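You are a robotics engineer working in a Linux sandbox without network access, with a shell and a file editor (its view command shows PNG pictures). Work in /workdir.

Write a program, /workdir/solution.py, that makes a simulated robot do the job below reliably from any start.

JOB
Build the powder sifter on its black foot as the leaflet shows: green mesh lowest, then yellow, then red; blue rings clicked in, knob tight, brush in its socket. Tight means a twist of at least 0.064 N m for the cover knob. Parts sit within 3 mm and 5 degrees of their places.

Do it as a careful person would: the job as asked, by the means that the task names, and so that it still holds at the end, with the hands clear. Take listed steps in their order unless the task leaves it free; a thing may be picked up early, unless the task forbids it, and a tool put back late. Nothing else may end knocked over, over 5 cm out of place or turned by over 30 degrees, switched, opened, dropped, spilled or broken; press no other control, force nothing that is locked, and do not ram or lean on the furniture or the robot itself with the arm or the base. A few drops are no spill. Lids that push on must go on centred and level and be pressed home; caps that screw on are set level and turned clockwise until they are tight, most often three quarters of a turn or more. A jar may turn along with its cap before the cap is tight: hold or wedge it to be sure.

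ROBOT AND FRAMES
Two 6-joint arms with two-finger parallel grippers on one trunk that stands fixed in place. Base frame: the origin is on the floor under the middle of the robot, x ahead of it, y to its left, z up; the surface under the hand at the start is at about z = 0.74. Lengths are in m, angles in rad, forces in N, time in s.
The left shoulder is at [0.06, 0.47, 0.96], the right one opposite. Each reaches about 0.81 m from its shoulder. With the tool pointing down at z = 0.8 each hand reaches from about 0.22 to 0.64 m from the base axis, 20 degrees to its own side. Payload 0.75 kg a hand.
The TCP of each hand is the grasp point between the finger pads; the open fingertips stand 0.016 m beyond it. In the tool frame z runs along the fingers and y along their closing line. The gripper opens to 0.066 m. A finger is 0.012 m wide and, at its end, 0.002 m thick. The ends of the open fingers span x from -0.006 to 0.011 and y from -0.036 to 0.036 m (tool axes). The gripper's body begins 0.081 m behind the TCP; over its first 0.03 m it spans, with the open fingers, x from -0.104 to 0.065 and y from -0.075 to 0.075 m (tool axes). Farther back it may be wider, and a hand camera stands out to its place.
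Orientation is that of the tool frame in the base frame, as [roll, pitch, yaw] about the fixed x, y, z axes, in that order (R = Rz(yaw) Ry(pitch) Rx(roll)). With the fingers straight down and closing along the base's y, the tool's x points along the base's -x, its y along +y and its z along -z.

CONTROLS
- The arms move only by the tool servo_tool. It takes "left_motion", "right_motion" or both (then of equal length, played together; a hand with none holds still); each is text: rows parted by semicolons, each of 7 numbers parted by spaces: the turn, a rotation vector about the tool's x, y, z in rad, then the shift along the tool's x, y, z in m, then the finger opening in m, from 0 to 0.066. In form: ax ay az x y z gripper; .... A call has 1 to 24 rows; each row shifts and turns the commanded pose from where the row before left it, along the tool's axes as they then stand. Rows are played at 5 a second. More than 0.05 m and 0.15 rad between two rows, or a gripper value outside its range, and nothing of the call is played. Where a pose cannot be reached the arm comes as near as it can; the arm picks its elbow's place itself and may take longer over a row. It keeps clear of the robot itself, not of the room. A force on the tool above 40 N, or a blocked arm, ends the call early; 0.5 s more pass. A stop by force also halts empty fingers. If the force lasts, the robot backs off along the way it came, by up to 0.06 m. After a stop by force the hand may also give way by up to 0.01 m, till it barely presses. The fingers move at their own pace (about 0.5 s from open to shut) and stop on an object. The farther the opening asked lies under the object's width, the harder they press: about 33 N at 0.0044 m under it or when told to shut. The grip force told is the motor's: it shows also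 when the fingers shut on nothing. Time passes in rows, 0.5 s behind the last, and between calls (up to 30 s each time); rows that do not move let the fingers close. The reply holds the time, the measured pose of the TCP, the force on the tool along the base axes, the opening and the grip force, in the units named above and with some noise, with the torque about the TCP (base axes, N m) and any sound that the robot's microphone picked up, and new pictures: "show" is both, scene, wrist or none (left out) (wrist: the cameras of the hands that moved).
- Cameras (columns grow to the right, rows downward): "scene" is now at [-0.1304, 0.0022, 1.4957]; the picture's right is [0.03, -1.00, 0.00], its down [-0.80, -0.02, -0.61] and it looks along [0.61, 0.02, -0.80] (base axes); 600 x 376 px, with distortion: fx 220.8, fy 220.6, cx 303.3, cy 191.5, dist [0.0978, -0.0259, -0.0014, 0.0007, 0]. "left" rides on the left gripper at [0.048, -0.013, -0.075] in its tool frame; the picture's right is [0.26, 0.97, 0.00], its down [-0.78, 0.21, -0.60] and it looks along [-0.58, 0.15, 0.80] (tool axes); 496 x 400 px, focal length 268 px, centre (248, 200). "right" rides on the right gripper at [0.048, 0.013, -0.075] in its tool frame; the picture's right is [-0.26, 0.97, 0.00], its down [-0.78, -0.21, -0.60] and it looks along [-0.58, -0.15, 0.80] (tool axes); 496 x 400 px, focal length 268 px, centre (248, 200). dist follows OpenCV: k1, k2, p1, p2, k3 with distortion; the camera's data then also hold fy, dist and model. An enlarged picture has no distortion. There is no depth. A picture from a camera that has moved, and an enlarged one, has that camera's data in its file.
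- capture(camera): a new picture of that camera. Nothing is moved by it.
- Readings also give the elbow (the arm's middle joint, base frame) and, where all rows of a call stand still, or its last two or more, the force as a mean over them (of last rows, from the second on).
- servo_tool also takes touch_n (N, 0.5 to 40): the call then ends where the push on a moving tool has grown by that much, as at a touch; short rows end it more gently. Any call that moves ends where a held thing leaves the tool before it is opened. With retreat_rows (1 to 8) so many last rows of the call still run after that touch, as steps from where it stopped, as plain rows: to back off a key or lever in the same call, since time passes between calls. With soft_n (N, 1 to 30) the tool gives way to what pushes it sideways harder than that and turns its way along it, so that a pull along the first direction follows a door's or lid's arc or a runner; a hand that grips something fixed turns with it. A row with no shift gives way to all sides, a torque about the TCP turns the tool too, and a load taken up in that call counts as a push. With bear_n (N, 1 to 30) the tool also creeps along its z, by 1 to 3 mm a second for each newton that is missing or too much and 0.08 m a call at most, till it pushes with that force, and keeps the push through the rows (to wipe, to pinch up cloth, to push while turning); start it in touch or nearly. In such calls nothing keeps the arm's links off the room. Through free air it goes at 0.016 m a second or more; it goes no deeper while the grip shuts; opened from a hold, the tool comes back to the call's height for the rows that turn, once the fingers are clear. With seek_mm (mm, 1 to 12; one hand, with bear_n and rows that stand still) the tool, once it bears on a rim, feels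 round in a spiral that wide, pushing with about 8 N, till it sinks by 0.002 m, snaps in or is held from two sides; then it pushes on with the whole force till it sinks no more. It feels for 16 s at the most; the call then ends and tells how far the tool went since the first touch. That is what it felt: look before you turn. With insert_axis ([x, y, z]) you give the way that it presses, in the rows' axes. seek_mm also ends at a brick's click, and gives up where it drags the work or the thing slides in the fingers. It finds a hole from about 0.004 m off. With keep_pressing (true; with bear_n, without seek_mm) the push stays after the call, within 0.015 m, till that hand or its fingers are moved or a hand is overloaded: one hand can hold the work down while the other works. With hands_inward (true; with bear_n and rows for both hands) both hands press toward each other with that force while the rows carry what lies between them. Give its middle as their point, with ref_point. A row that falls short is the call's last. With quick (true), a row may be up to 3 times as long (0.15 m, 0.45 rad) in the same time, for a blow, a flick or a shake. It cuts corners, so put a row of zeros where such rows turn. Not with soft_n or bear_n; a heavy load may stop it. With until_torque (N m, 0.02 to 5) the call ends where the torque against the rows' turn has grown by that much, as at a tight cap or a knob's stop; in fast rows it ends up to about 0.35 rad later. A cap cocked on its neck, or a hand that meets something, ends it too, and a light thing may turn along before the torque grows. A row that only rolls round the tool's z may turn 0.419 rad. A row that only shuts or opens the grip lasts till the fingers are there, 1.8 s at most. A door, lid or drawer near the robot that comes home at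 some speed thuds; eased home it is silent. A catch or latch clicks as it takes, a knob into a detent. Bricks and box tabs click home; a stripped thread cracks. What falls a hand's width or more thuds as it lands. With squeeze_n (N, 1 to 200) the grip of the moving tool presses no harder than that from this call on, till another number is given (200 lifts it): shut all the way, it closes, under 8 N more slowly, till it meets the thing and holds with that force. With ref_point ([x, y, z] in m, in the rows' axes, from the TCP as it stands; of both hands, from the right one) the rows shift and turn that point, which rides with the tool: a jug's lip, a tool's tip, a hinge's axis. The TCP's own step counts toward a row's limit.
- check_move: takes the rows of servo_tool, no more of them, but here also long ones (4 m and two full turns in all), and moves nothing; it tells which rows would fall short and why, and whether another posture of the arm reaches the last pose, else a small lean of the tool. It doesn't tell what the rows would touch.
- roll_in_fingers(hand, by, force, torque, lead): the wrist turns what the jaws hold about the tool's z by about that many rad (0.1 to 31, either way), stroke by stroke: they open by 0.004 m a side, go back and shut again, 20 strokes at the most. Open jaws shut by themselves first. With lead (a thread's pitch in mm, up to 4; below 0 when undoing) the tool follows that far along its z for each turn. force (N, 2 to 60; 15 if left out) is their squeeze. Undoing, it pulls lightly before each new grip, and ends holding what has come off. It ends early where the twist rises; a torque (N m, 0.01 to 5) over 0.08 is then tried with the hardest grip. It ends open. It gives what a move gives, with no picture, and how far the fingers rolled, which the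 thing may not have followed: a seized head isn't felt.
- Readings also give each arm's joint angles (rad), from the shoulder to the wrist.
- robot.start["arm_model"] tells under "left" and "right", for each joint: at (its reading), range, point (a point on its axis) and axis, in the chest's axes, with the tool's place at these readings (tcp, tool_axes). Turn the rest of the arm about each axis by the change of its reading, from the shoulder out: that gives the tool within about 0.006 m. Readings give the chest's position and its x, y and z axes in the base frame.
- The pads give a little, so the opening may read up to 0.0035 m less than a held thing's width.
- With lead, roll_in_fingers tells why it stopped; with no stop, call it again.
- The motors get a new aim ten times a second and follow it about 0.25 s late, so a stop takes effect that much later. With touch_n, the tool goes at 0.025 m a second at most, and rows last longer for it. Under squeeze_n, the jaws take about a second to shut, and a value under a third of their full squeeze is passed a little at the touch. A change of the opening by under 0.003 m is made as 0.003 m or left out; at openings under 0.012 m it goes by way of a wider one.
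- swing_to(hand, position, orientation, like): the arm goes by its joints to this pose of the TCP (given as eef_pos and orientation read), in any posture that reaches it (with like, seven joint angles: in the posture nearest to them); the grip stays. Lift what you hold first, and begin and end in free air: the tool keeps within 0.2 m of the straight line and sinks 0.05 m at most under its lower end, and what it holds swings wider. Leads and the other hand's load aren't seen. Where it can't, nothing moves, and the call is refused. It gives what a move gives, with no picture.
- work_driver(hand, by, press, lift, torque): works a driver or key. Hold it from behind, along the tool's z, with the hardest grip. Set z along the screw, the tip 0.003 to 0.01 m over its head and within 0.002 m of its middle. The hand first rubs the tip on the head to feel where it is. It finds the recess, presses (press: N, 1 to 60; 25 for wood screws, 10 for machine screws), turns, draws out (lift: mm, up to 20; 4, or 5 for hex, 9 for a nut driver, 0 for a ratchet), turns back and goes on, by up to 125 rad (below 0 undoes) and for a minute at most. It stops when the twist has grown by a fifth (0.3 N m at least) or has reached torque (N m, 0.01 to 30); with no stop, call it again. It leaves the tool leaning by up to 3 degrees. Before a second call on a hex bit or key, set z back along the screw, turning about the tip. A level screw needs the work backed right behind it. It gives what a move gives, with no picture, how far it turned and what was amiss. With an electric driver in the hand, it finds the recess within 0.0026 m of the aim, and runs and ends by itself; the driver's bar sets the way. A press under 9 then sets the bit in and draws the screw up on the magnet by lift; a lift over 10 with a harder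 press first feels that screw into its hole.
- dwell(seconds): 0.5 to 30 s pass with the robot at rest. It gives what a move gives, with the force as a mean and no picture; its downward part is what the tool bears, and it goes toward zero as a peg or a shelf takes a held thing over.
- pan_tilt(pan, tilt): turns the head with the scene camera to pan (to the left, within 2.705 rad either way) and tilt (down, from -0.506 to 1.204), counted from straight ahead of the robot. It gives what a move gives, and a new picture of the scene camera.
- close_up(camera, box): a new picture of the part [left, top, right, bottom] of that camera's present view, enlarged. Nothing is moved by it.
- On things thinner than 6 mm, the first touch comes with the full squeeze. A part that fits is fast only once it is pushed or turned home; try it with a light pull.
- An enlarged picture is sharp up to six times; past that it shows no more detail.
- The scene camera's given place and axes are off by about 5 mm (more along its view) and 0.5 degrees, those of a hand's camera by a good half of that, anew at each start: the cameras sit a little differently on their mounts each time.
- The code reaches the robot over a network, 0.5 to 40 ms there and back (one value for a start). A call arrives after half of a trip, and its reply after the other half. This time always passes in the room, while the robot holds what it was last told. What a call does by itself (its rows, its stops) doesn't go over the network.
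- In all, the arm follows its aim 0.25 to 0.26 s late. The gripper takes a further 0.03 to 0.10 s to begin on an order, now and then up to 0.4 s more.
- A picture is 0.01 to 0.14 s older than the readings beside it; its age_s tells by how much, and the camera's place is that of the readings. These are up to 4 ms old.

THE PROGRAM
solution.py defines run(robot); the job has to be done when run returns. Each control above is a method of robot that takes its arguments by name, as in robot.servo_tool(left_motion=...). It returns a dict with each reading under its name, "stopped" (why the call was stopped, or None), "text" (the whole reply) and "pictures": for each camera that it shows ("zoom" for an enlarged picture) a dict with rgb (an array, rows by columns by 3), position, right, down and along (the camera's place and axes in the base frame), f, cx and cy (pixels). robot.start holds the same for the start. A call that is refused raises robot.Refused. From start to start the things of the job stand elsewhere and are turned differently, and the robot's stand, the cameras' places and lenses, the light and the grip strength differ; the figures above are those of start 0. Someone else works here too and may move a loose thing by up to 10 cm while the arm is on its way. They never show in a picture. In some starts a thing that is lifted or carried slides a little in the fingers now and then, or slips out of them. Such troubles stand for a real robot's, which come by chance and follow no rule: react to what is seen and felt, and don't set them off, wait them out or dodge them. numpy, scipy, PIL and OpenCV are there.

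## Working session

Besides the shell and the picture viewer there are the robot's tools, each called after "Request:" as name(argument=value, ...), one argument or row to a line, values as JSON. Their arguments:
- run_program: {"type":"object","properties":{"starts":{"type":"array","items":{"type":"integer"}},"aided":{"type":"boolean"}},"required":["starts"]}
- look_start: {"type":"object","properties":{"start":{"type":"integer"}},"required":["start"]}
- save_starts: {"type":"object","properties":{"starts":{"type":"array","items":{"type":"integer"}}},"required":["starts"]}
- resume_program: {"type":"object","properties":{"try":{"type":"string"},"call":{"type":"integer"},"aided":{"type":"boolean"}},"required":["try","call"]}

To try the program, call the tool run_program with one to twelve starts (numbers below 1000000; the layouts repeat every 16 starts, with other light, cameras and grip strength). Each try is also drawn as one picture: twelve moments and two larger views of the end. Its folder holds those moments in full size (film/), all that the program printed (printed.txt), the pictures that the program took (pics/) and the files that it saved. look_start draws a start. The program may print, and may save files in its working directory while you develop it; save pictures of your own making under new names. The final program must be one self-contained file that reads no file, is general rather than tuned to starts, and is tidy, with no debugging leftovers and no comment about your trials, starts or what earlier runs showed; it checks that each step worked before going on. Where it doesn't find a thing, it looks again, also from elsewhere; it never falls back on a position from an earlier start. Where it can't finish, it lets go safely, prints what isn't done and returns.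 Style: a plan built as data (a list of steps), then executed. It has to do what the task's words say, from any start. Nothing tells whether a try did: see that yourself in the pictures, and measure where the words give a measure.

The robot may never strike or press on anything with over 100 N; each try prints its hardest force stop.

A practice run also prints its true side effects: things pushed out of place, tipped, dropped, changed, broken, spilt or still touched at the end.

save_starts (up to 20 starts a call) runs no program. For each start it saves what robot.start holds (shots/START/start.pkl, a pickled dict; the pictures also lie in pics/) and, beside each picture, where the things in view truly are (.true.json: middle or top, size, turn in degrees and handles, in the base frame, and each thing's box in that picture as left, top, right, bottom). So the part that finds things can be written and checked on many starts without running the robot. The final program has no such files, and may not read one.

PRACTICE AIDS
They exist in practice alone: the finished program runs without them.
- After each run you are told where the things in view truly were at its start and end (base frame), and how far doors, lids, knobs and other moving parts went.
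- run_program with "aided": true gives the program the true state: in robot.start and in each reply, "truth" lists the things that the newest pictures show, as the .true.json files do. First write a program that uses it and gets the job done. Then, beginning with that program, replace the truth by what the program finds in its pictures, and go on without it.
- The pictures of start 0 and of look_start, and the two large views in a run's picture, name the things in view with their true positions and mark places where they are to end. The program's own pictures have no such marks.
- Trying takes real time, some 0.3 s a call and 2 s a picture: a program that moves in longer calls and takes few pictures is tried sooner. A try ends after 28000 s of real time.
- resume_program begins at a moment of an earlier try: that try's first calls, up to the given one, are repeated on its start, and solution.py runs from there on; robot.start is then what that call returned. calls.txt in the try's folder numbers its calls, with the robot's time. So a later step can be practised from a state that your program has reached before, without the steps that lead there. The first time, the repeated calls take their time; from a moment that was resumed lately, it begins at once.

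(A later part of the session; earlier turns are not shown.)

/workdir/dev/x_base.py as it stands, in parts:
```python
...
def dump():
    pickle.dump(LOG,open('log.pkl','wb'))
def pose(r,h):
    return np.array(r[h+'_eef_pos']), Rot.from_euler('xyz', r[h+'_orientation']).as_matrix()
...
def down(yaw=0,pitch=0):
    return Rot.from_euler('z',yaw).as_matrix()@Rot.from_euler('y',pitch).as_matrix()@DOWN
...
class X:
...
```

View /workdir/pics/m1.png

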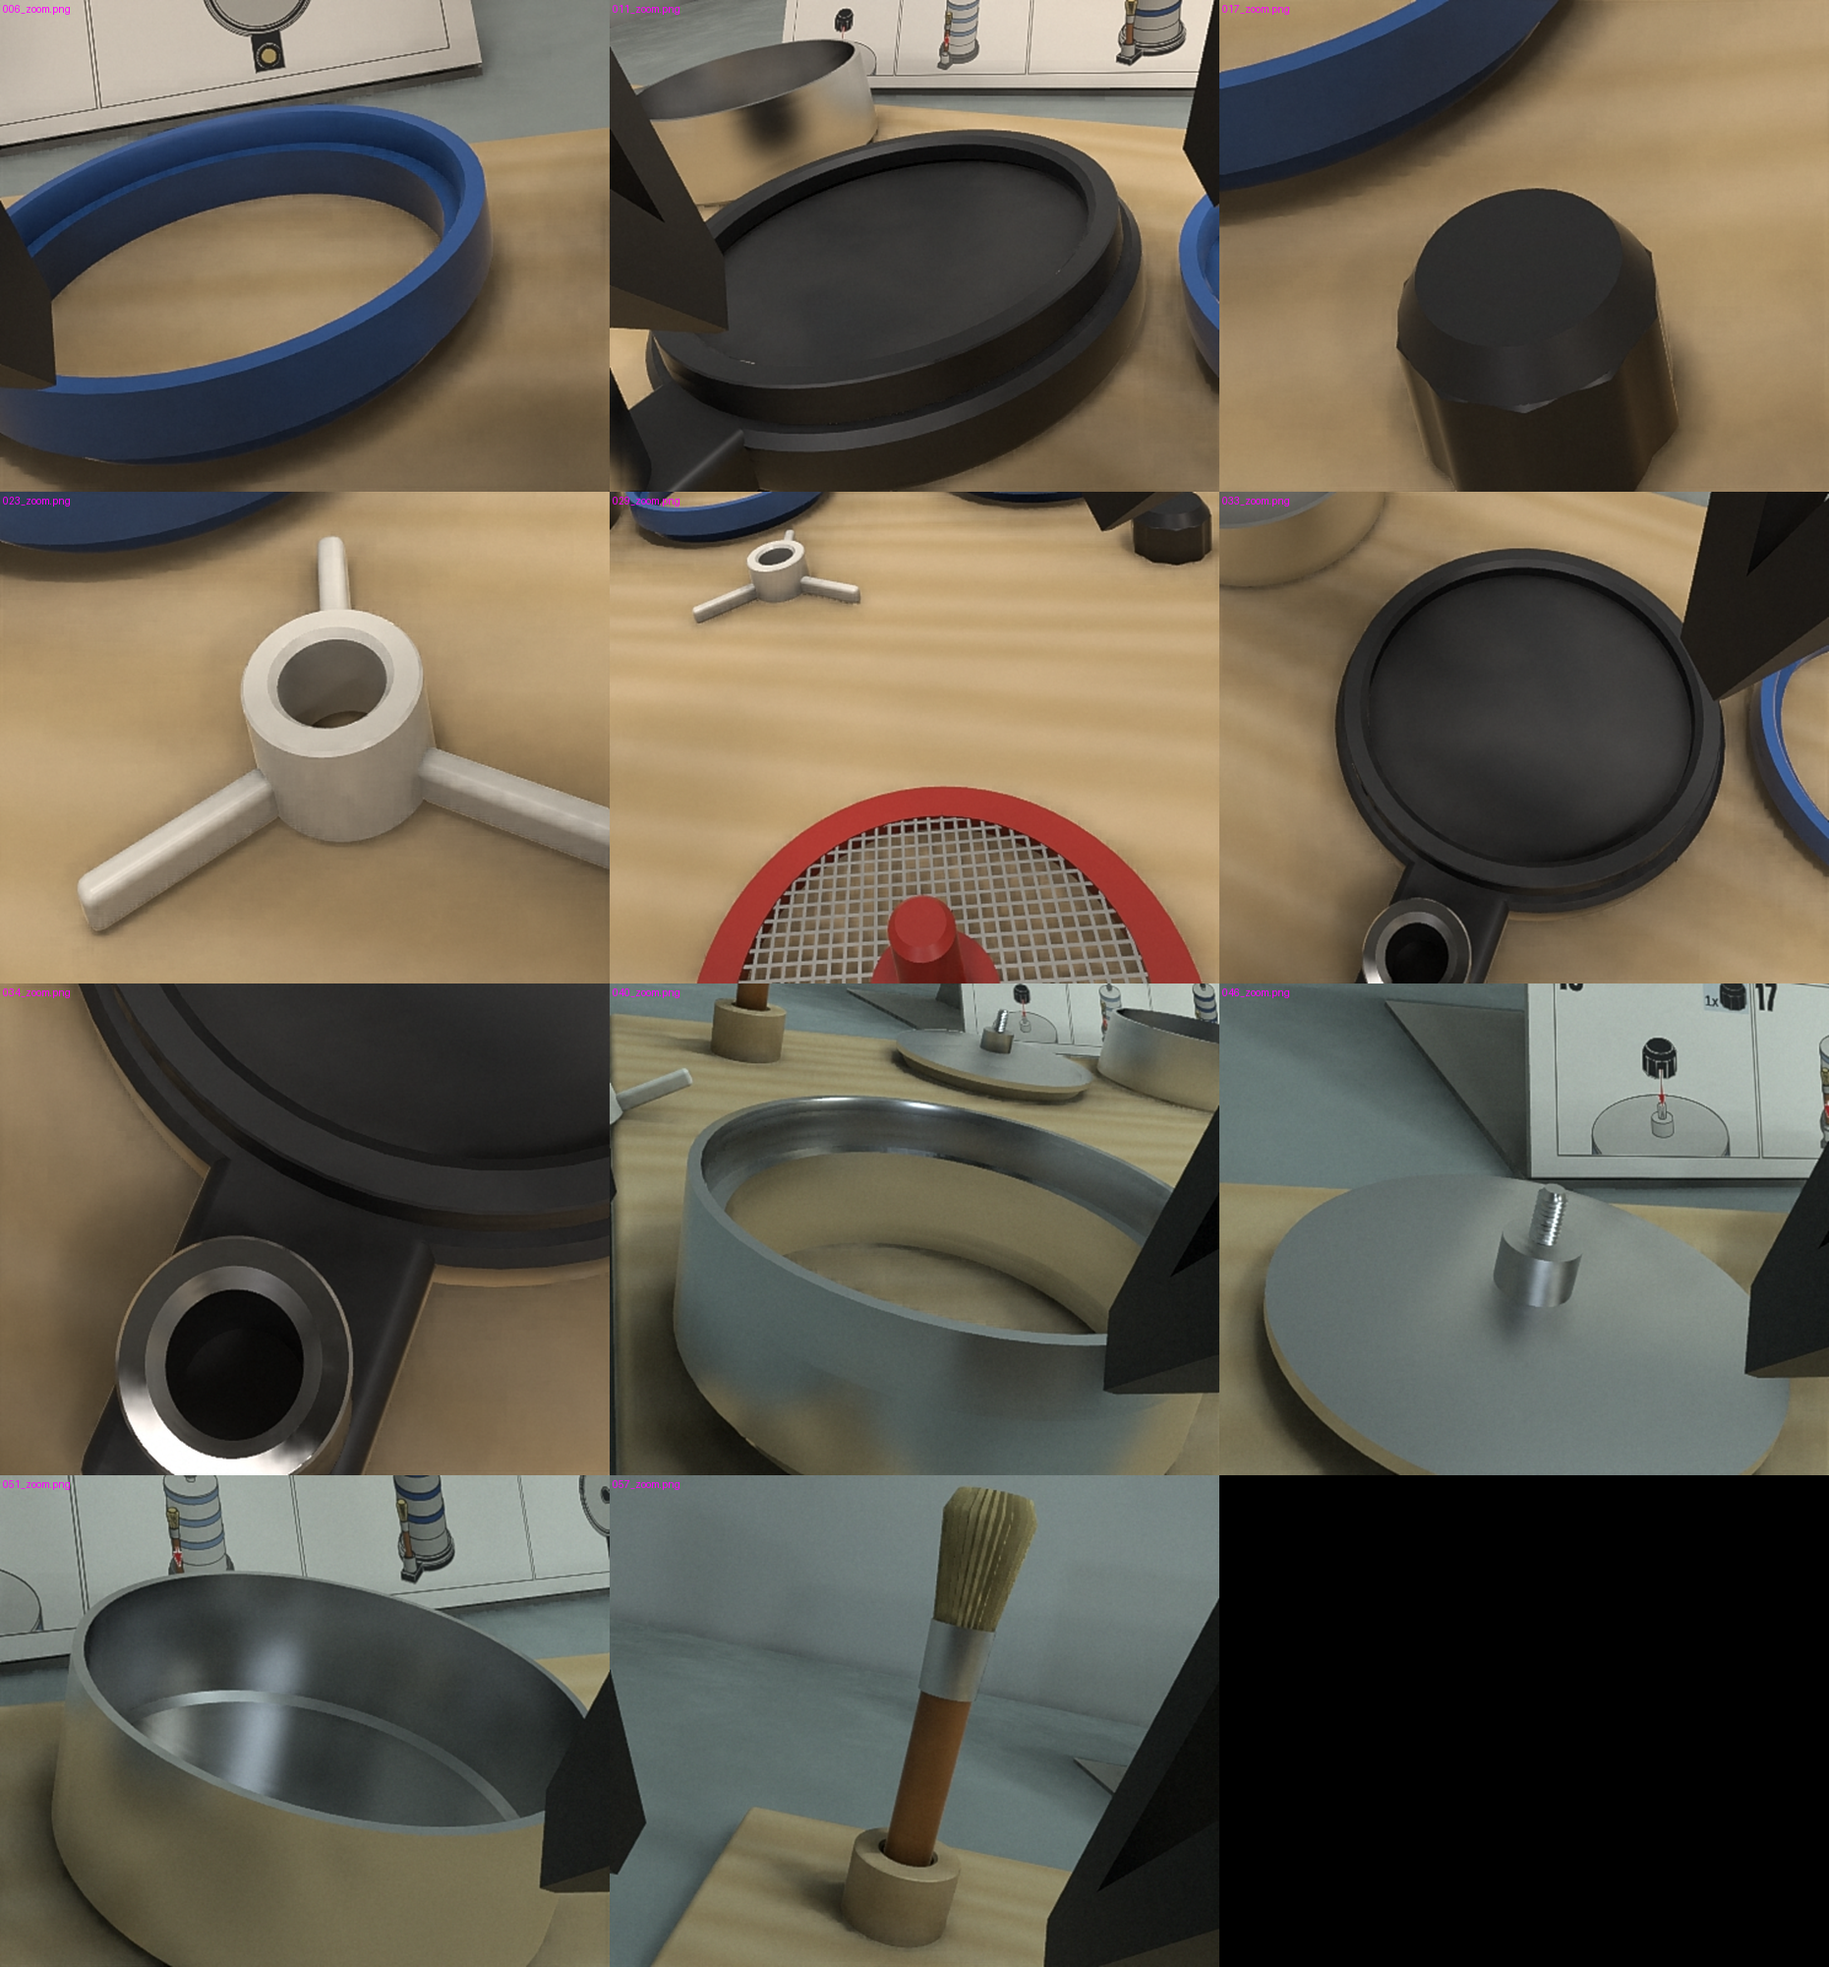

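View /workdir/pics/m.png

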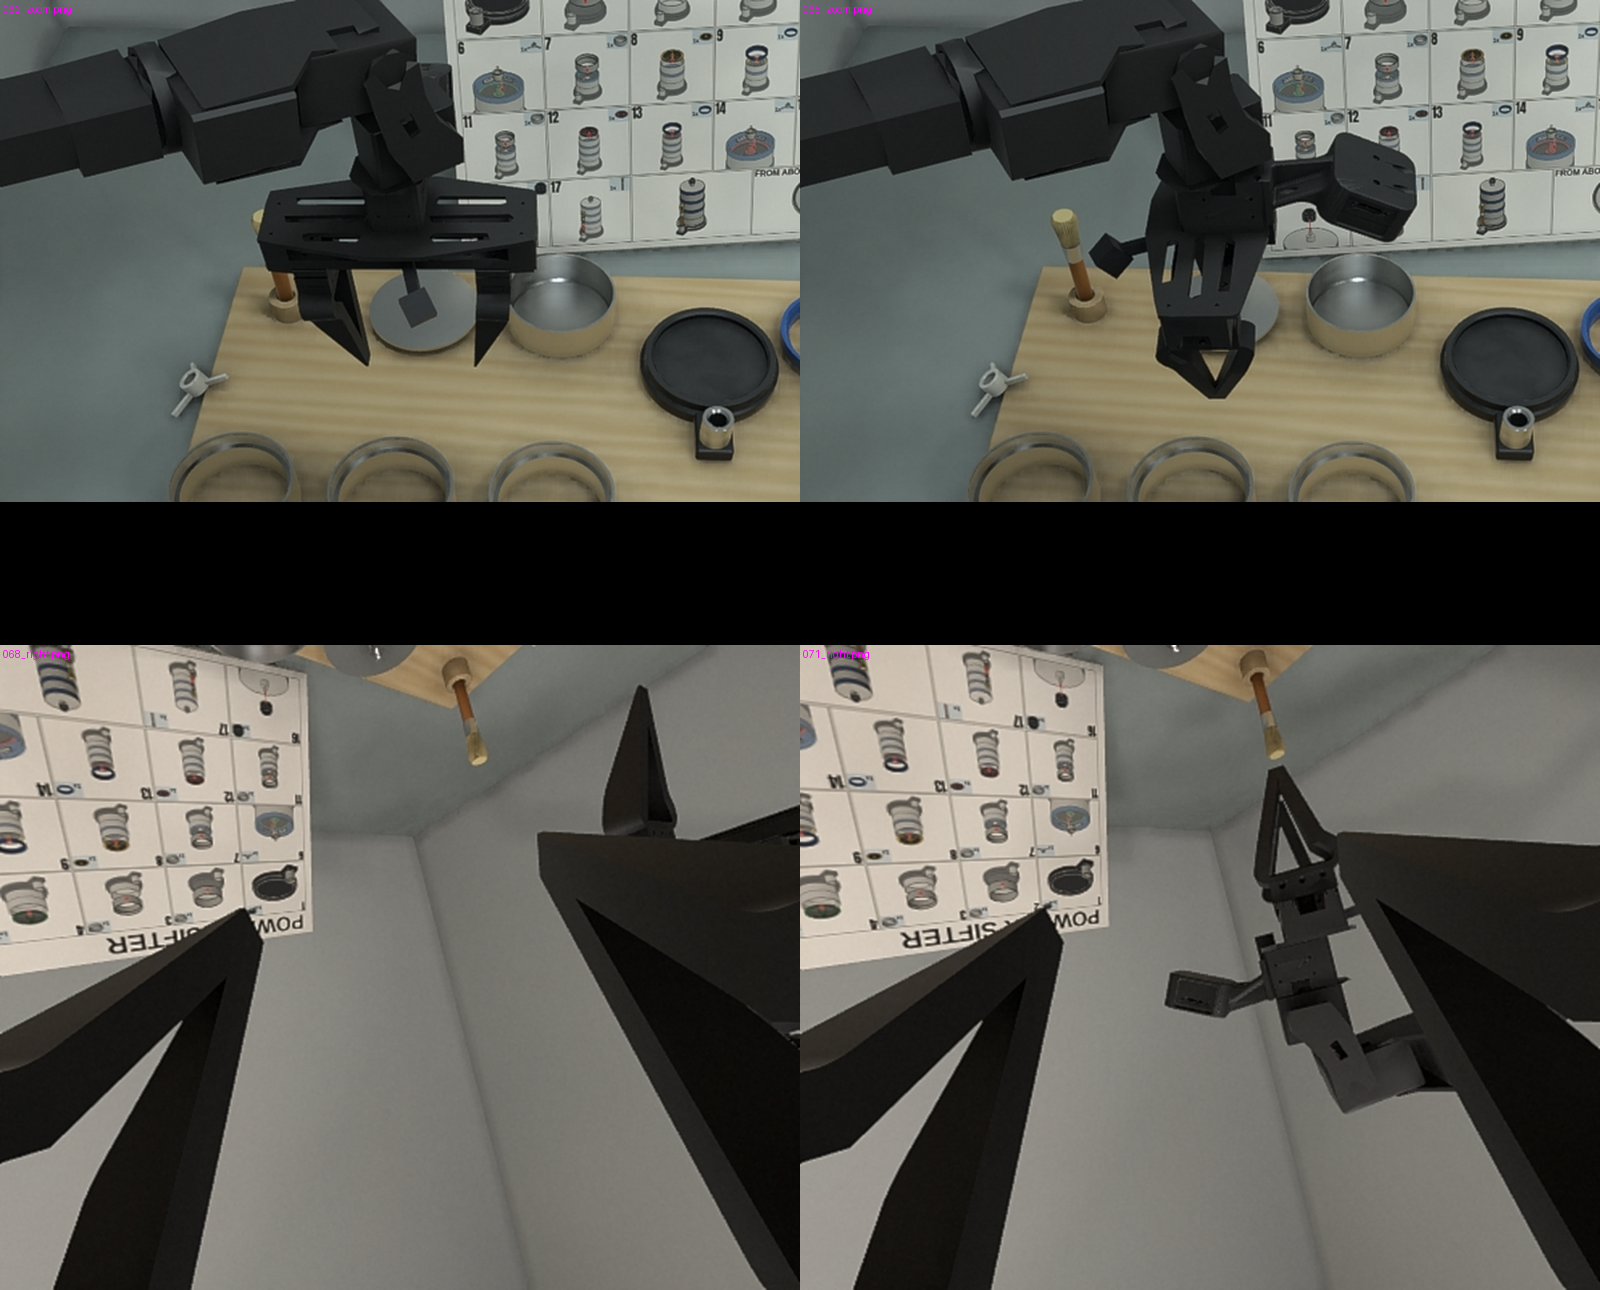

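```bash
cd /workdir; cat > dev/geo.py <<'EOF'
import numpy as np, cv2, pickle
from scipy.spatial.transform import Rotation as Rot
from scipy.optimize import least_squares
np.set_printoptions(precision=4, suppress=True, linewidth=200)
def proj(c,P):
    d=np.asarray(P,float)-c['position']
    z=d@c['along']
    x=d@c['right']/z; y=d@c['down']/z
    if 'dist' in c:
        k1,k2,p1,p2,k3=c['dist']; r2=x*x+y*y; s=1+k1*r2+k2*r2*r2+k3*r2**3
        x,y=x*s+2*p1*x*y+p2*(r2+2*x*x), y*s+p1*(r2+2*y*y)+2*p2*x*y
    return np.stack([c['cx']+c['f']*x-0.5,c['cy']+c.get('fy',c['f'])*y-0.5],-1)
def basis(n):
    n=n/np.linalg.norm(n); a=np.array([1.,0,0])-n[0]*n; a/=np.linalg.norm(a); return a,np.cross(n,a),n
def circle(p,n,r,z,th):
    a,b,n=basis(n)
    return p+z*n+r*(np.cos(th)[:,None]*a+np.sin(th)[:,None]*b)
def pics(run,kind='zoom'):
    L=pickle.load(open(f'/workdir/runs/{run}/log.pkl','rb'))
    return [(t,r['pictures'][kind]) for t,r in L if kind in r.get('pictures',{})]
def grad(c,s=0.8):
    im=cv2.GaussianBlur(np.sqrt(c['rgb'].astype(np.float32)/255),(0,0),s)
    return cv2.Sobel(im,cv2.CV_32F,1,0,ksize=1)/2,cv2.Sobel(im,cv2.CV_32F,0,1,ksize=1)/2
def samp(im,uv):
    uv=uv.astype(np.float32); sh=uv.shape[:-1]; uv=uv.reshape(-1,2); n=len(uv); m=-n%1000
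    uv=np.concatenate([uv,np.zeros((m,2),np.float32)]).reshape(-1,1000,2)
    o=cv2.remap(im,uv[...,0],uv[...,1],cv2.INTER_LINEAR,borderMode=cv2.BORDER_CONSTANT)
    return o.reshape((n+m,)+im.shape[2:])[:n].reshape(sh+im.shape[2:])
def cscore(c,G,p,n,r,z,N=180):
    th=np.arange(N)*2*np.pi/N
    uv=proj(c,circle(p,n,r,z,th)); t=np.roll(uv,-1,0)-np.roll(uv,1,0); t/=np.linalg.norm(t,axis=1)[:,None]
    gx,gy=samp(G[0],uv),samp(G[1],uv)
    g=np.linalg.norm(gx*t[:,1:2]-gy*t[:,0:1],axis=1)-np.linalg.norm(gx*t[:,0:1]+gy*t[:,1:2],axis=1)
    return np.tanh(g/0.02)
def fitpts(c,pts,r,p0):
    """circle of radius r through clicked pixels"""
    def res(v):
        n=np.array([v[3],v[4],1]); uv=proj(c,circle(v[:3],n,r,0,np.linspace(0,2*np.pi,4000)))
        return np.concatenate([[np.min(np.linalg.norm(uv-q,axis=1)) for q in pts],v[3:]*3])
    s=least_squares(res,np.r_[p0,0,0],x_scale=[.001]*3+[.02]*2,diff_step=None)
    return s.x
def refine(c,G,v,circs,w=3,it=10,N=240,sel=None):
    th=np.arange(N)*2*np.pi/N
    def pr(v): return np.stack([proj(c,circle(v[:3],np.array([v[3],v[4],1]),r,z,th)) for r,z in circs])
    for k in range(it):
        uv=pr(v); t=np.roll(uv,-1,1)-np.roll(uv,1,1); t/=np.linalg.norm(t,axis=2)[...,None]; nn=np.stack([t[...,1],-t[...,0]],-1)
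        s=np.linspace(-w,w,int(8*w)+1)
        q=uv[:,:,None]+s[:,None]*nn[:,:,None]
        g=np.linalg.norm(samp(G[0],q)*nn[:,:,None,0:1]+samp(G[1],q)*nn[:,:,None,1:2],axis=-1)
        i=g.argmax(-1); ok=(i>0)&(i<len(s)-1)&(g.max(-1)>0.008); d=s[i]
        J=np.stack([((pr(v+1e-5*e)-uv)*nn).sum(-1)/1e-5 for e in np.eye(5)],-1)
        W=ok/(1+(d/(0.3*w if k<it-4 else 0.4))**2)
        A=J.reshape(-1,5)*np.sqrt(W).reshape(-1,1); b=(d*np.sqrt(W)).ravel()
        v=v+np.linalg.lstsq(A,b,rcond=None)[0]
    return v,(ok&(abs(d)<0.7)).mean(1)
def draw(c,v,circs,k=2):
    im=cv2.resize(c['rgb'],None,fx=k,fy=k,interpolation=cv2.INTER_CUBIC)
    for r,z in circs:
        for u in proj(c,circle(v[:3],np.array([v[3],v[4],1]),r,z,np.arange(90)*2*np.pi/90)):
            cv2.circle(im,(int(round((u[0]+.5)*k-.5)),int(round((u[1]+.5)*k-.5))),1,(255,0,255),-1)
    return im
def save(im,name='m'): cv2.imwrite(f'/workdir/pics/{name}.png',im[...,::-1])
EOF
cat > dev/prof.py <<'EOF'
import sys; sys.path.insert(0,'/workdir/dev')
from geo import *
from scipy.optimize import differential_evolution
def search(c,G,P,circs,rng=0.015):
    Gs=[grad(c,s) for s in (2.0,)]
    def f(v): return -sum(cscore(c,Gs[0],v[:3],np.array([v[3],v[4],1]),r,z,72).mean() for r,z in circs)
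    best=None
    for seed in range(3):
        s=differential_evolution(f,[(P[i]-rng,P[i]+rng) for i in range(3)]+[(-.12,.12)]*2,seed=seed,popsize=20,maxiter=120,tol=1e-4,polish=False)
        if best is None or s.fun<best.fun: best=s
    return best.x,best.fun
if __name__=='__main__':
    A=pics('004_start0');B=pics('005_start0')
    print([t for t,_ in A],[t for t,_ in B])
    D={}
    jobs=[('ring',A[0][1],[.55,-.245,.771],[(.0515,0)]),('ringS',B[0][1],[.55,-.245,.771],[(.0515,0)]),
          ('red',A[4][1],[.307,-.358,.755],[(.0465,0)]),('green',A[5][1],[.292,-.212,.755],[(.0465,0)]),
          ('frame',A[6][1],[.33,.153,.789],[(.05,0),(.0475,0)]),('pan',A[7][1],[.55,.025,.788],[(.05,0),(.0475,0)]),('cover',A[8][1],[.55,.153,.762],[(.051,0)]),
          ('frameS',B[7][1],[.33,.281,.789],[(.05,0),(.0475,0)]),('panS',B[9][1],[.55,.025,.788],[(.05,0),(.0475,0)]),('coverS',B[8][1],[.55,.153,.762],[(.051,0)])]
    ims=[]
    for name,c,P,circs in jobs:
        G=grad(c); v,f=search(c,G,P,circs); v,q=refine(c,G,v,circs,2)
        print(name,f,(v[:3]-P)*1000,np.degrees(v[3:]),q); D[name]=(c,v); ims.append(draw(c,v,circs,1))
    pickle.dump(D,open('/workdir/dev/prof.pkl','wb'))
    ims+= [ims[0]*0]*2
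    save(np.vstack([np.hstack(ims[i:i+4]) for i in (0,4,8)]))
EOF
ls runs/004_start0 runs/005_start0; time python3 dev/prof.py
```

```text
runs/004_start0:
calls.txt
film
film.png
log.pkl
pics
printed.txt
solution.py

runs/005_start0:
calls.txt
film
film.png
log.pkl
pics
printed.txt
solution.py
['ring', 'foot', 'sweeper', 'knob', 'red', 'green', 'frame', 'pan', 'cover', 'brush'] ['ring', 'foot', 'knob', 'sweeper', 'red', 'foot', 'socket', 'frame', 'cover', 'pan', 'brush', 'hand', 'hand']
ring -0.8331829510777886 [ 9.3197 -0.171  -9.7668] [-1.2773  1.2602] [0.7]
ringS -0.7455934253841304 [-9.8592 13.1621  4.5483] [-1.8415  1.2298] [0.7417]
red -0.9547344127069546 [ 0.3577 -0.5556  3.2709] [-2.1085  1.7361] [0.975]
green -0.8074374466951801 [0.783  7.0645 3.239 ] [-2.7052  0.7167] [0.8208]
frame -1.447405498852211 [-4.3853 -0.6655  3.5834] [-0.8576 -0.6216] [0.6125 0.6083]
pan -1.051741840866355 [-6.5905  1.8852  5.4201] [-1.5776 -1.2755] [0.3917 0.4458]
cover -0.5732452520219629 [-7.4508  4.112   3.68  ] [-1.5543 -1.5384] [0.5917]
frameS -1.240424979040983 [-9.1669 -2.7842 -4.3432] [-0.4758 -0.5196] [0.4792 0.5917]
panS -1.4448259659390161 [-9.4547  1.7665 -1.999 ] [-0.549  -1.6327] [0.4083 0.2625]
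coverS -0.5072674239703159 [-8.6276 -0.0069 -3.592 ] [-1.7651 -1.0164] [0.4333]
real	0m41.764s
user	0m41.720s
sys	0m0.160s
```

View /workdir/pics/m.png

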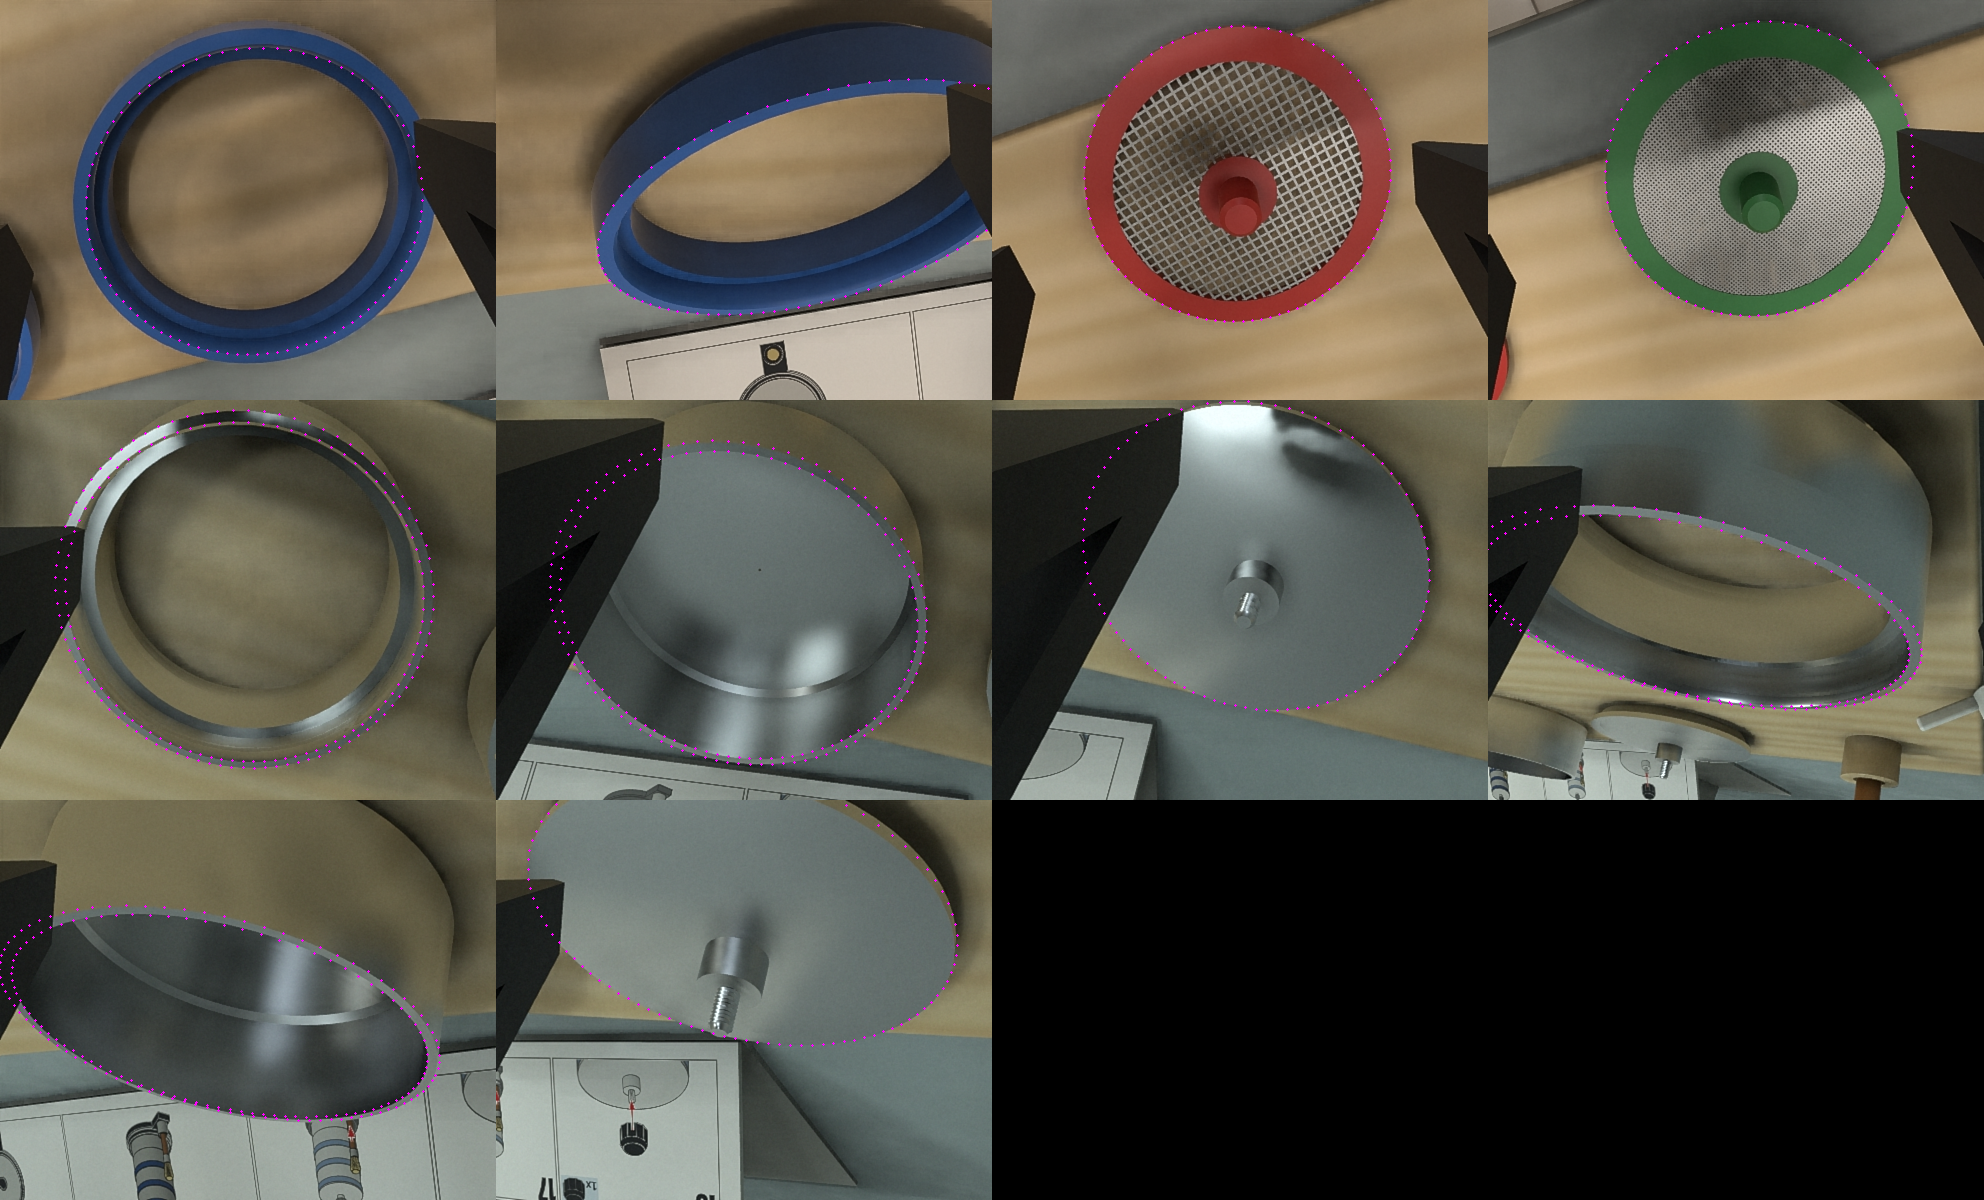

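```bash
cd /workdir; cat > dev/prof2.py <<'EOF'
import sys; sys.path.insert(0,'/workdir/dev')
from geo import *
from scipy.ndimage import maximum_filter
def hough(c,v,rs,zs,N=120):
    G=grad(c,0.7); n=np.array([v[3],v[4],1]); a,b,n=basis(n); th=np.arange(N)*2*np.pi/N
    e=np.cos(th)[:,None]*a+np.sin(th)[:,None]*b
    H=[]
    for z in zs:
        uv=proj(c,v[:3]+z*n+rs[:,None,None]*e)
        t=np.roll(uv,-1,1)-np.roll(uv,1,1); t/=np.linalg.norm(t,axis=2)[...,None]+1e-9
        gx,gy=samp(G[0],uv),samp(G[1],uv)
        g=np.linalg.norm(gx*t[...,1:2]-gy*t[...,0:1],axis=-1)-2*np.linalg.norm(gx*t[...,0:1]+gy*t[...,1:2],axis=-1)
        H.append(np.clip(np.tanh(g/0.02),0,1).mean(1))
    return np.array(H)
def peaks(H,rs,zs,k=10):
    m=(H==maximum_filter(H,(13,9))); idx=np.argwhere(m); idx=sorted(idx,key=lambda i:-H[tuple(i)])[:k]
    return ['(%.1f,%.1f):%.2f'%(rs[j]*1e3,zs[i]*1e3,H[i,j]) for i,j in idx]
if __name__=='__main__':
    D=pickle.load(open('/workdir/dev/prof.pkl','rb'))
    c,v=D['ring']; v=v.copy(); v[:3]=c['position']+(v[:3]-c['position'])*0.0475/0.0515
    v,q=refine(c,grad(c),v,[(.0515,0)],3); D['ring']=(c,v); print(v,q)
    for k,(c,v) in D.items():
        rs=np.arange(0.038,0.053,0.0001); zs=np.arange(-0.040,0.002,0.0002)
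        if k in('red','green','cover','coverS'):
            print(k,peaks(hough(c,v,rs,zs),rs,zs,3))
            rs=np.arange(0.002,0.016,0.0001); zs=np.arange(-0.004,0.028,0.0002)
        print(k,peaks(hough(c,v,rs,zs),rs,zs,8))
EOF
python3 dev/prof2.py
```

```text
[ 0.5525 -0.2438  0.7728 -0.0373  0.0387] [0.9125]
ring ['(42.9,-7.8):0.94', '(51.5,-0.0):0.91', '(48.0,-0.2):0.89', '(46.7,-7.4):0.87', '(47.2,1.0):0.84', '(43.3,-20.2):0.81', '(44.0,-21.6):0.78', '(41.6,-16.4):0.72']
ringS ['(51.5,-0.2):0.76', '(47.8,-0.2):0.73', '(43.8,-20.2):0.61', '(49.3,1.0):0.59', '(50.1,-1.2):0.58', '(42.8,-7.8):0.57', '(41.8,-7.2):0.56', '(42.8,-19.2):0.54']
red ['(46.4,0.6):0.99', '(38.4,0.4):0.79', '(45.1,-15.4):0.40']
red ['(4.4,18.6):0.87', '(5.8,16.4):0.79', '(11.8,0.4):0.57', '(5.7,-0.4):0.46', '(8.8,9.0):0.44', '(8.0,22.8):0.38', '(13.7,22.6):0.36', '(5.7,22.0):0.34']
green ['(46.5,-0.4):0.83', '(38.2,-0.4):0.74', '(45.1,-11.8):0.35']
green ['(4.4,19.0):0.86', '(5.8,17.4):0.79', '(11.8,0.4):0.72', '(6.1,0.6):0.59', '(12.7,3.6):0.47', '(12.7,-2.6):0.45', '(14.9,3.8):0.44', '(10.2,8.2):0.42']
frame ['(42.8,-12.0):0.88', '(47.6,0.2):0.86', '(49.8,0.2):0.83', '(46.5,-11.2):0.72', '(49.7,-3.0):0.62', '(45.4,-16.0):0.61', '(42.8,-36.2):0.61', '(47.4,-19.2):0.59']
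pan ['(47.7,0.2):0.69', '(49.7,-0.0):0.59', '(49.8,-34.2):0.58', '(49.2,-1.8):0.49', '(48.9,-37.8):0.45', '(45.5,-32.6):0.38', '(47.8,-31.0):0.37', '(48.6,-32.4):0.37']
cover ['(50.9,-0.0):0.65', '(52.0,-1.6):0.39', '(46.9,-14.6):0.23']
cover ['(8.0,4.2):0.48', '(2.0,12.8):0.41', '(7.9,14.6):0.40', '(6.2,0.6):0.39', '(6.7,1.6):0.37', '(5.0,-1.4):0.34', '(2.0,25.6):0.34', '(3.9,-3.4):0.34']
frameS ['(49.9,-0.0):0.71', '(47.6,-0.0):0.69', '(48.9,-0.8):0.55', '(44.8,1.6):0.43', '(45.8,1.0):0.43', '(43.0,-12.2):0.43', '(43.6,1.8):0.41', '(46.1,-1.0):0.40']
panS ['(47.9,0.2):0.79', '(49.8,-0.0):0.71', '(46.3,1.2):0.54', '(49.2,-33.8):0.40', '(45.8,-28.6):0.36', '(46.4,-29.2):0.36', '(50.9,-31.6):0.34', '(49.6,-31.0):0.34']
coverS ['(51.2,-0.4):0.46', '(52.9,1.6):0.15', '(51.5,-8.6):0.15']
coverS ['(2.0,25.0):0.63', '(8.1,4.2):0.40', '(7.6,13.8):0.39', '(3.0,11.0):0.38', '(3.4,25.8):0.38', '(2.0,10.4):0.35', '(3.5,23.8):0.34', '(5.5,23.0):0.31']
```

```bash
cd /workdir; cat > dev/t1.py <<'EOF'
import sys; sys.path.insert(0,'/workdir/dev')
from geo import *
from prof import search
from prof2 import hough,peaks
B=pics('005_start0'); A=pics('004_start0'); C=pics('005_start0','scene')
c=B[-1][1]
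# scene zoom: pan, and foot
G=grad(c)
for P,circs in (([.55,.025,.788],[(.05,0),(.0478,0)]),([.55,.153,.762],[(.051,0)])):
    v,f=search(c,G,P,circs,0.01); print(refine(c,G,v,circs,2))
from scipy.optimize import differential_evolution
def f(v): return -cscore(c,G,np.array([v[0],v[1],v[2]]),np.array([0,0,1]),v[3],0,90).mean()
s=differential_evolution(f,[(.48,.53),(-.12,-.1),(.7695,.7705),(.045,.062)],seed=1,popsize=30); print(s.x,s.fun)
ims=[]
for c in (B[5][1],B[1][1],A[1][1]):
    G=grad(c); circs=[(.055,0)]
    v,f=search(c,G,[.5,-.11,.77],circs,0.015); v,q=refine(c,G,v,circs,2); print(v,q)
    rs=np.arange(0.040,0.066,0.0001); zs=np.arange(-0.022,0.006,0.0002)
    print(peaks(hough(c,v,rs,zs),rs,zs,10)); ims.append(draw(c,v,circs,1))
save(np.hstack(ims))
EOF
python3 dev/t1.py
```

```text
(array([ 0.5763,  0.0134,  0.7788, -0.0806, -0.0361]), array([0.2792, 0.4083]))
(array([ 0.5283,  0.1497,  0.7661, -0.1114,  0.1448]), array([0.2625]))
[ 0.4903 -0.1199  0.7699  0.062 ] -0.8891069702125494
[ 0.5008 -0.1067  0.7686  0.0029  0.0392] [0.5667]
['(52.7,-2.8):0.83', '(55.0,-0.8):0.79', '(54.0,-4.2):0.79', '(64.5,-12.4):0.71', '(61.3,2.6):0.70', '(52.2,3.8):0.70', '(53.5,1.0):0.68', '(51.6,-0.0):0.65', '(50.8,5.8):0.63', '(54.9,4.8):0.62']
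[ 0.5002 -0.1022  0.7617 -0.1074  0.0125] [0.2667]
['(54.9,0.4):0.60', '(49.4,0.8):0.43', '(47.2,-1.2):0.43', '(46.0,-8.4):0.40', '(59.4,-12.6):0.40', '(46.7,-7.6):0.40', '(51.8,2.4):0.36', '(52.3,-2.6):0.36', '(50.7,3.2):0.35', '(50.6,-4.2):0.35']
[ 0.4954 -0.1075  0.7625 -0.0417  0.0287] [0.6792]
['(55.2,-0.8):0.69', '(54.8,-4.8):0.62', '(62.3,3.2):0.60', '(63.6,0.2):0.57', '(64.3,-0.8):0.56', '(57.3,2.2):0.51', '(53.0,3.6):0.49', '(50.2,2.4):0.48', '(49.3,4.0):0.47', '(58.0,-5.4):0.43']
```

View /workdir/pics/m.png

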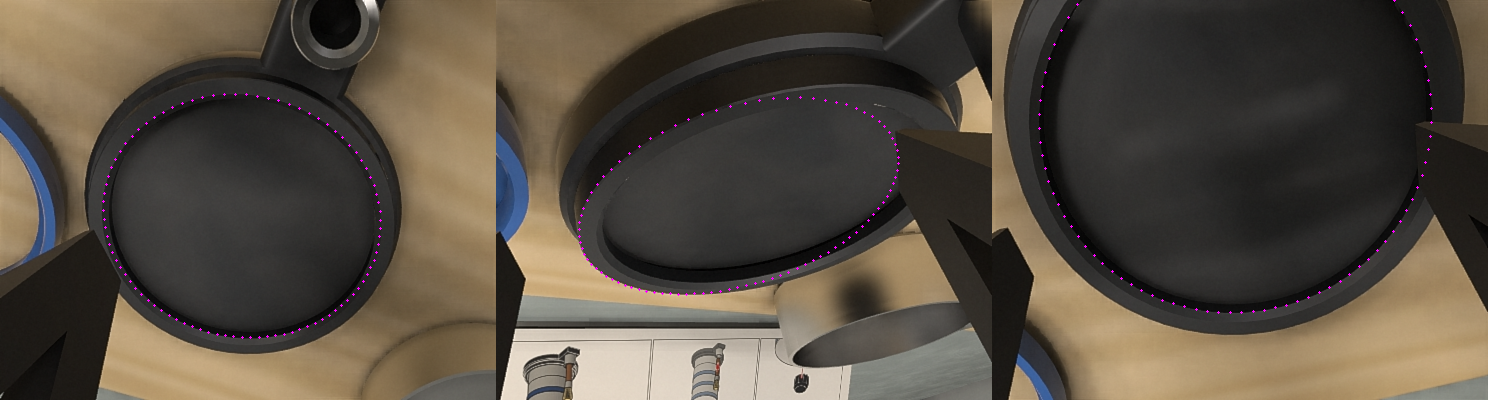

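```bash
cd /workdir; cat > dev/x1.py <<'EOF'
def extra(r):
    std=('t:','left_','right_','chest','head pan')
    return [l for l in r['text'].split('\n') if not l.startswith(std) and 'joints allow' not in l], [k for k in r if not k.startswith(('left_','right_','chest','head')) and k not in('t','text','stopped','pictures')]
def run(robot):
    x=X(robot)
    def go(*a,**k):
        r=x.go(*a,**k); print('     ',extra(r))
    S=np.array([.06,-.47]); az=0.5; d=np.array([np.cos(az),np.sin(az)])
    go('left',[0.35,0.35,1.0],down())
    go('right',[*(S+.35*d),0.9],down(az,0))
    go('right',[*(S+.35*d),0.9],down(az,-0.7))
    go('right',[*(S+.55*d),0.9],down(az,-0.7))
    go('right',[*(S+.68*d),0.9],down(az,-0.7))
    go('right',[*(S+.35*d),0.9],down(az,-0.7))
    go('right',[*(S+.35*d),0.9],down(az+0.05,-0.7))
    go('right',[*(S+.68*d),0.9],down(az+0.05,-0.7))
    go('right',[*(S+.35*d),0.9],down(az+0.05,-0.7))
    r=robot.check_move(right_motion='0 0 0 0 0 0.01 0.066'); print(r)
    r=robot.check_move(right_motion='0 0 0 0 0 0.01 0.066; 0 0 0 -0.6 0 0.3 0.066'); print(r)
    go('right',[0.40,-0.38,0.9],down(0,0),g=0)
    go('right',[0.40,-0.38,0.79],down(0,0))
    go('right',[0.40,-0.38,0.75],down(0,0),touch_n=3,step=0.004)
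    x.cmd['right']=pose(x.r,'right'); print(x.cmd['right'][0])
    r=robot.dwell(seconds=1); print(r['right_eef_pos'],r['right_wrist_force'],extra(r))
    for i in range(8):
        go('right',x.cmd['right'][0]-[0,0,.002],down(0,0))
        print(x.r['right_eef_pos'])
    go('right',[0.40,-0.38,0.9],down(0,0))
    go('right',[0.40,-0.38,0.79],down(0,0))
    go('right',[0.40,-0.38,0.775],down(0,0))
    r=robot.servo_tool(right_motion=';'.join(['0 0 0 0 0 0 0']*10),bear_n=8);print(r['right_eef_pos'],r['right_wrist_force'],extra(r))
    r=robot.dwell(seconds=1); print(r['right_eef_pos'],r['right_wrist_force'],extra(r))
    go('right',[0.40,-0.38,0.9],down(0,0))
    print(robot.pan_tilt(pan=0.0,tilt=0.85)['text'][-300:])
    print([m for m in dir(robot) if not m.startswith('_')])
EOF
cat dev/x_base.py dev/x1.py > solution.py
```

```text
(no output)
```

Request:
run_program(
  starts=[0],
)

```text
start 0: the program ran to its end; ended at 38 s after 30 calls; force stops 1, the hardest at 40 N; side effects: none; picture: runs/006_start0/film.png
truly, at the start (base frame, m): sifter pan middle [0.55, 0.025, 0.77], turned -90.0 degrees; sifter frame middle [0.33, 0.025, 0.77], turned -90.0 degrees; green fine mesh middle [0.292, -0.212, 0.763], turned 30.0 degrees; lump sweeper middle [0.293, -0.086, 0.759], turned 28.0 degrees; sifter frame middle [0.33, 0.153, 0.77], turned -90.0 degrees; yellow medium mesh middle [0.373, -0.529, 0.763], turned -6.0 degrees; lump sweeper middle [0.451, 0.353, 0.753], turned 150.0 degrees; sifter frame middle [0.33, 0.281, 0.77], turned -90.0 degrees; red coarse mesh middle [0.307, -0.358, 0.763], turned 102.0 degrees; lump sweeper middle [0.44, -0.273, 0.759], turned 133.0 degrees; sifter cover middle [0.55, 0.153, 0.769], turned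 -90.0 degrees; sieve brush middle [0.55, 0.281, 0.811], turned -90.0 degrees; blue clamp ring middle [0.55, -0.245, 0.762], turned -90.0 degrees; blue clamp ring middle [0.55, -0.373, 0.762], turned -90.0 degrees; blue clamp ring middle [0.586, -0.519, 0.762], turned -49.0 degrees; cover knob middle [0.468, -0.418, 0.761], turned -178.0 degrees
truly, at the end (base frame, m): sifter pan middle [0.55, 0.025, 0.77], turned -90.0 degrees; sifter frame middle [0.33, 0.025, 0.77], turned -90.0 degrees; green fine mesh middle [0.292, -0.212, 0.763], turned 30.0 degrees; lump sweeper middle [0.293, -0.086, 0.759], turned 28.0 degrees; sifter frame middle [0.33, 0.153, 0.77], turned -90.0 degrees; yellow medium mesh middle [0.373, -0.529, 0.763], turned -6.0 degrees; lump sweeper middle [0.451, 0.353, 0.753], turned 150.0 degrees; sifter frame middle [0.33, 0.281, 0.77], turned -90.0 degrees; red coarse mesh middle [0.307, -0.358, 0.763], turned 102.0 degrees; lump sweeper middle [0.44, -0.273, 0.759], turned 133.0 degrees; sifter cover middle [0.55, 0.153, 0.769], turned -90.0 degrees; sieve brush middle [0.55, 0.281, 0.811], turned -90.0 degrees; blue clamp ring middle [0.55, -0.245, 0.762], turned -90.0 degrees; blue clamp ring middle [0.55, -0.373, 0.762], turned -90.0 degrees; blue clamp ring middle [0.586, -0.519, 0.762], turned -49.0 degrees; cover knob middle [0.468, -0.418, 0.761], turned -178.0 degrees
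671]
right t 28.1 err [-0.8  0.7 14.2] [ 0.0912 -0.1719 -0.0338] stopped in row 1 (right hand): the force on the tool passed its limit at 40 N (the readings are from after the stop); the commanded pose is now the measured one [0.7, 0.2, 0.3] [0.265, 0.415, 0.0, 2.1, 0.0, 0.625, 0.264] 0.0
      (['stops so far: 1, the hardest at 40 N', 'stopped in row 1 (right hand): the force on the tool passed its limit at 40 N (the readings are from after the stop); the commanded pose is now the measured one'], ["right joints allow a turn about the tool's z of", 'stops so far', 'stopped in row 1 (right hand)'])
[0.3996, -0.378, 0.7679]
right t 28.8 err [-0.3  0.9 16.2] [ 0.1487 -0.401   0.0345] None [1.4, -0.8, 3.1] [0.265, 0.415, 0.0, 2.101, 0.0, 0.62, 0.264] 0.0
      (['stops so far: 1, the hardest at 40 N'], ["right joints allow a turn about the tool's z of", 'stops so far'])
[0.4001, -0.3778, 0.7679]
right t 30.1 err [-5.2 -0.2  4.7] [-0.2067  1.0885  0.0932] None [-0.4, 0.0, -4.9] [0.262, 0.101, 0.0, 1.984, 0.002, 1.073, 0.258] 0.0
      (['stops so far: 1, the hardest at 40 N'], ["right joints allow a turn about the tool's z of", 'stops so far'])
right t 31.2 err [ 1.7  0.4 17.9] [ 0.2059 -0.401   0.0241] None [1.6, 0.3, 2.8] [0.258, 0.309, 0.0, 2.086, 0.002, 0.74, 0.255] 0.0
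      (['stops so far: 1, the hardest at 40 N'], ["right joints allow a turn about the tool's z of", 'stops so far'])
right t 31.9 err [ 1.7  0.6 17. ] [ 0.2059 -0.5156  0.0243] None [1.8, 0.7, 4.0] [0.258, 0.349, 0.0, 2.094, 0.002, 0.689, 0.255] 0.0
      (['stops so far: 1, the hardest at 40 N'], ["right joints allow a turn about the tool's z of", 'stops so far'])
[0.4022, -0.3794, 0.7675] [-3.7, -2.6, 19.7] (['stops so far: 1, the hardest at 40 N'], ["right joints allow a turn about the tool's z of", 'stops so far'])
[0.4022, -0.3794, 0.7674] [-3.6, -0.1, 21.2] (['stops so far: 1, the hardest at 40 N'], ['stops so far'])
right t 37.3 err [ -5.9  -1.2 -24.6] [-0.091   1.0886 -0.0225] None [0.4, -0.2, -5.8] [0.258, 0.152, 0.0, 2.032, 0.005, 0.977, 0.255] 0.0
      (['stops so far: 1, the hardest at 40 N'], ["right joints allow a turn about the tool's z of", 'stops so far'])
right_grip_force: 0.1
right_joint angles: [0.258, 0.152, 0.0, 2.032, 0.005, 0.979, 0.255]
right_elbow: [0.161, -0.4429, 1.2481]
chest position: [0.0001, 0.0001, 0.9601]
chest axes: [[1.0, 0.0, 0.0], [0.0, 1.0, 0.0], [0.0, 0.0, 1.0]]
head pan, tilt: [-0.002, 0.85]
stops so far: 1, the hardest at 40 N
['Refused', 'start']
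```

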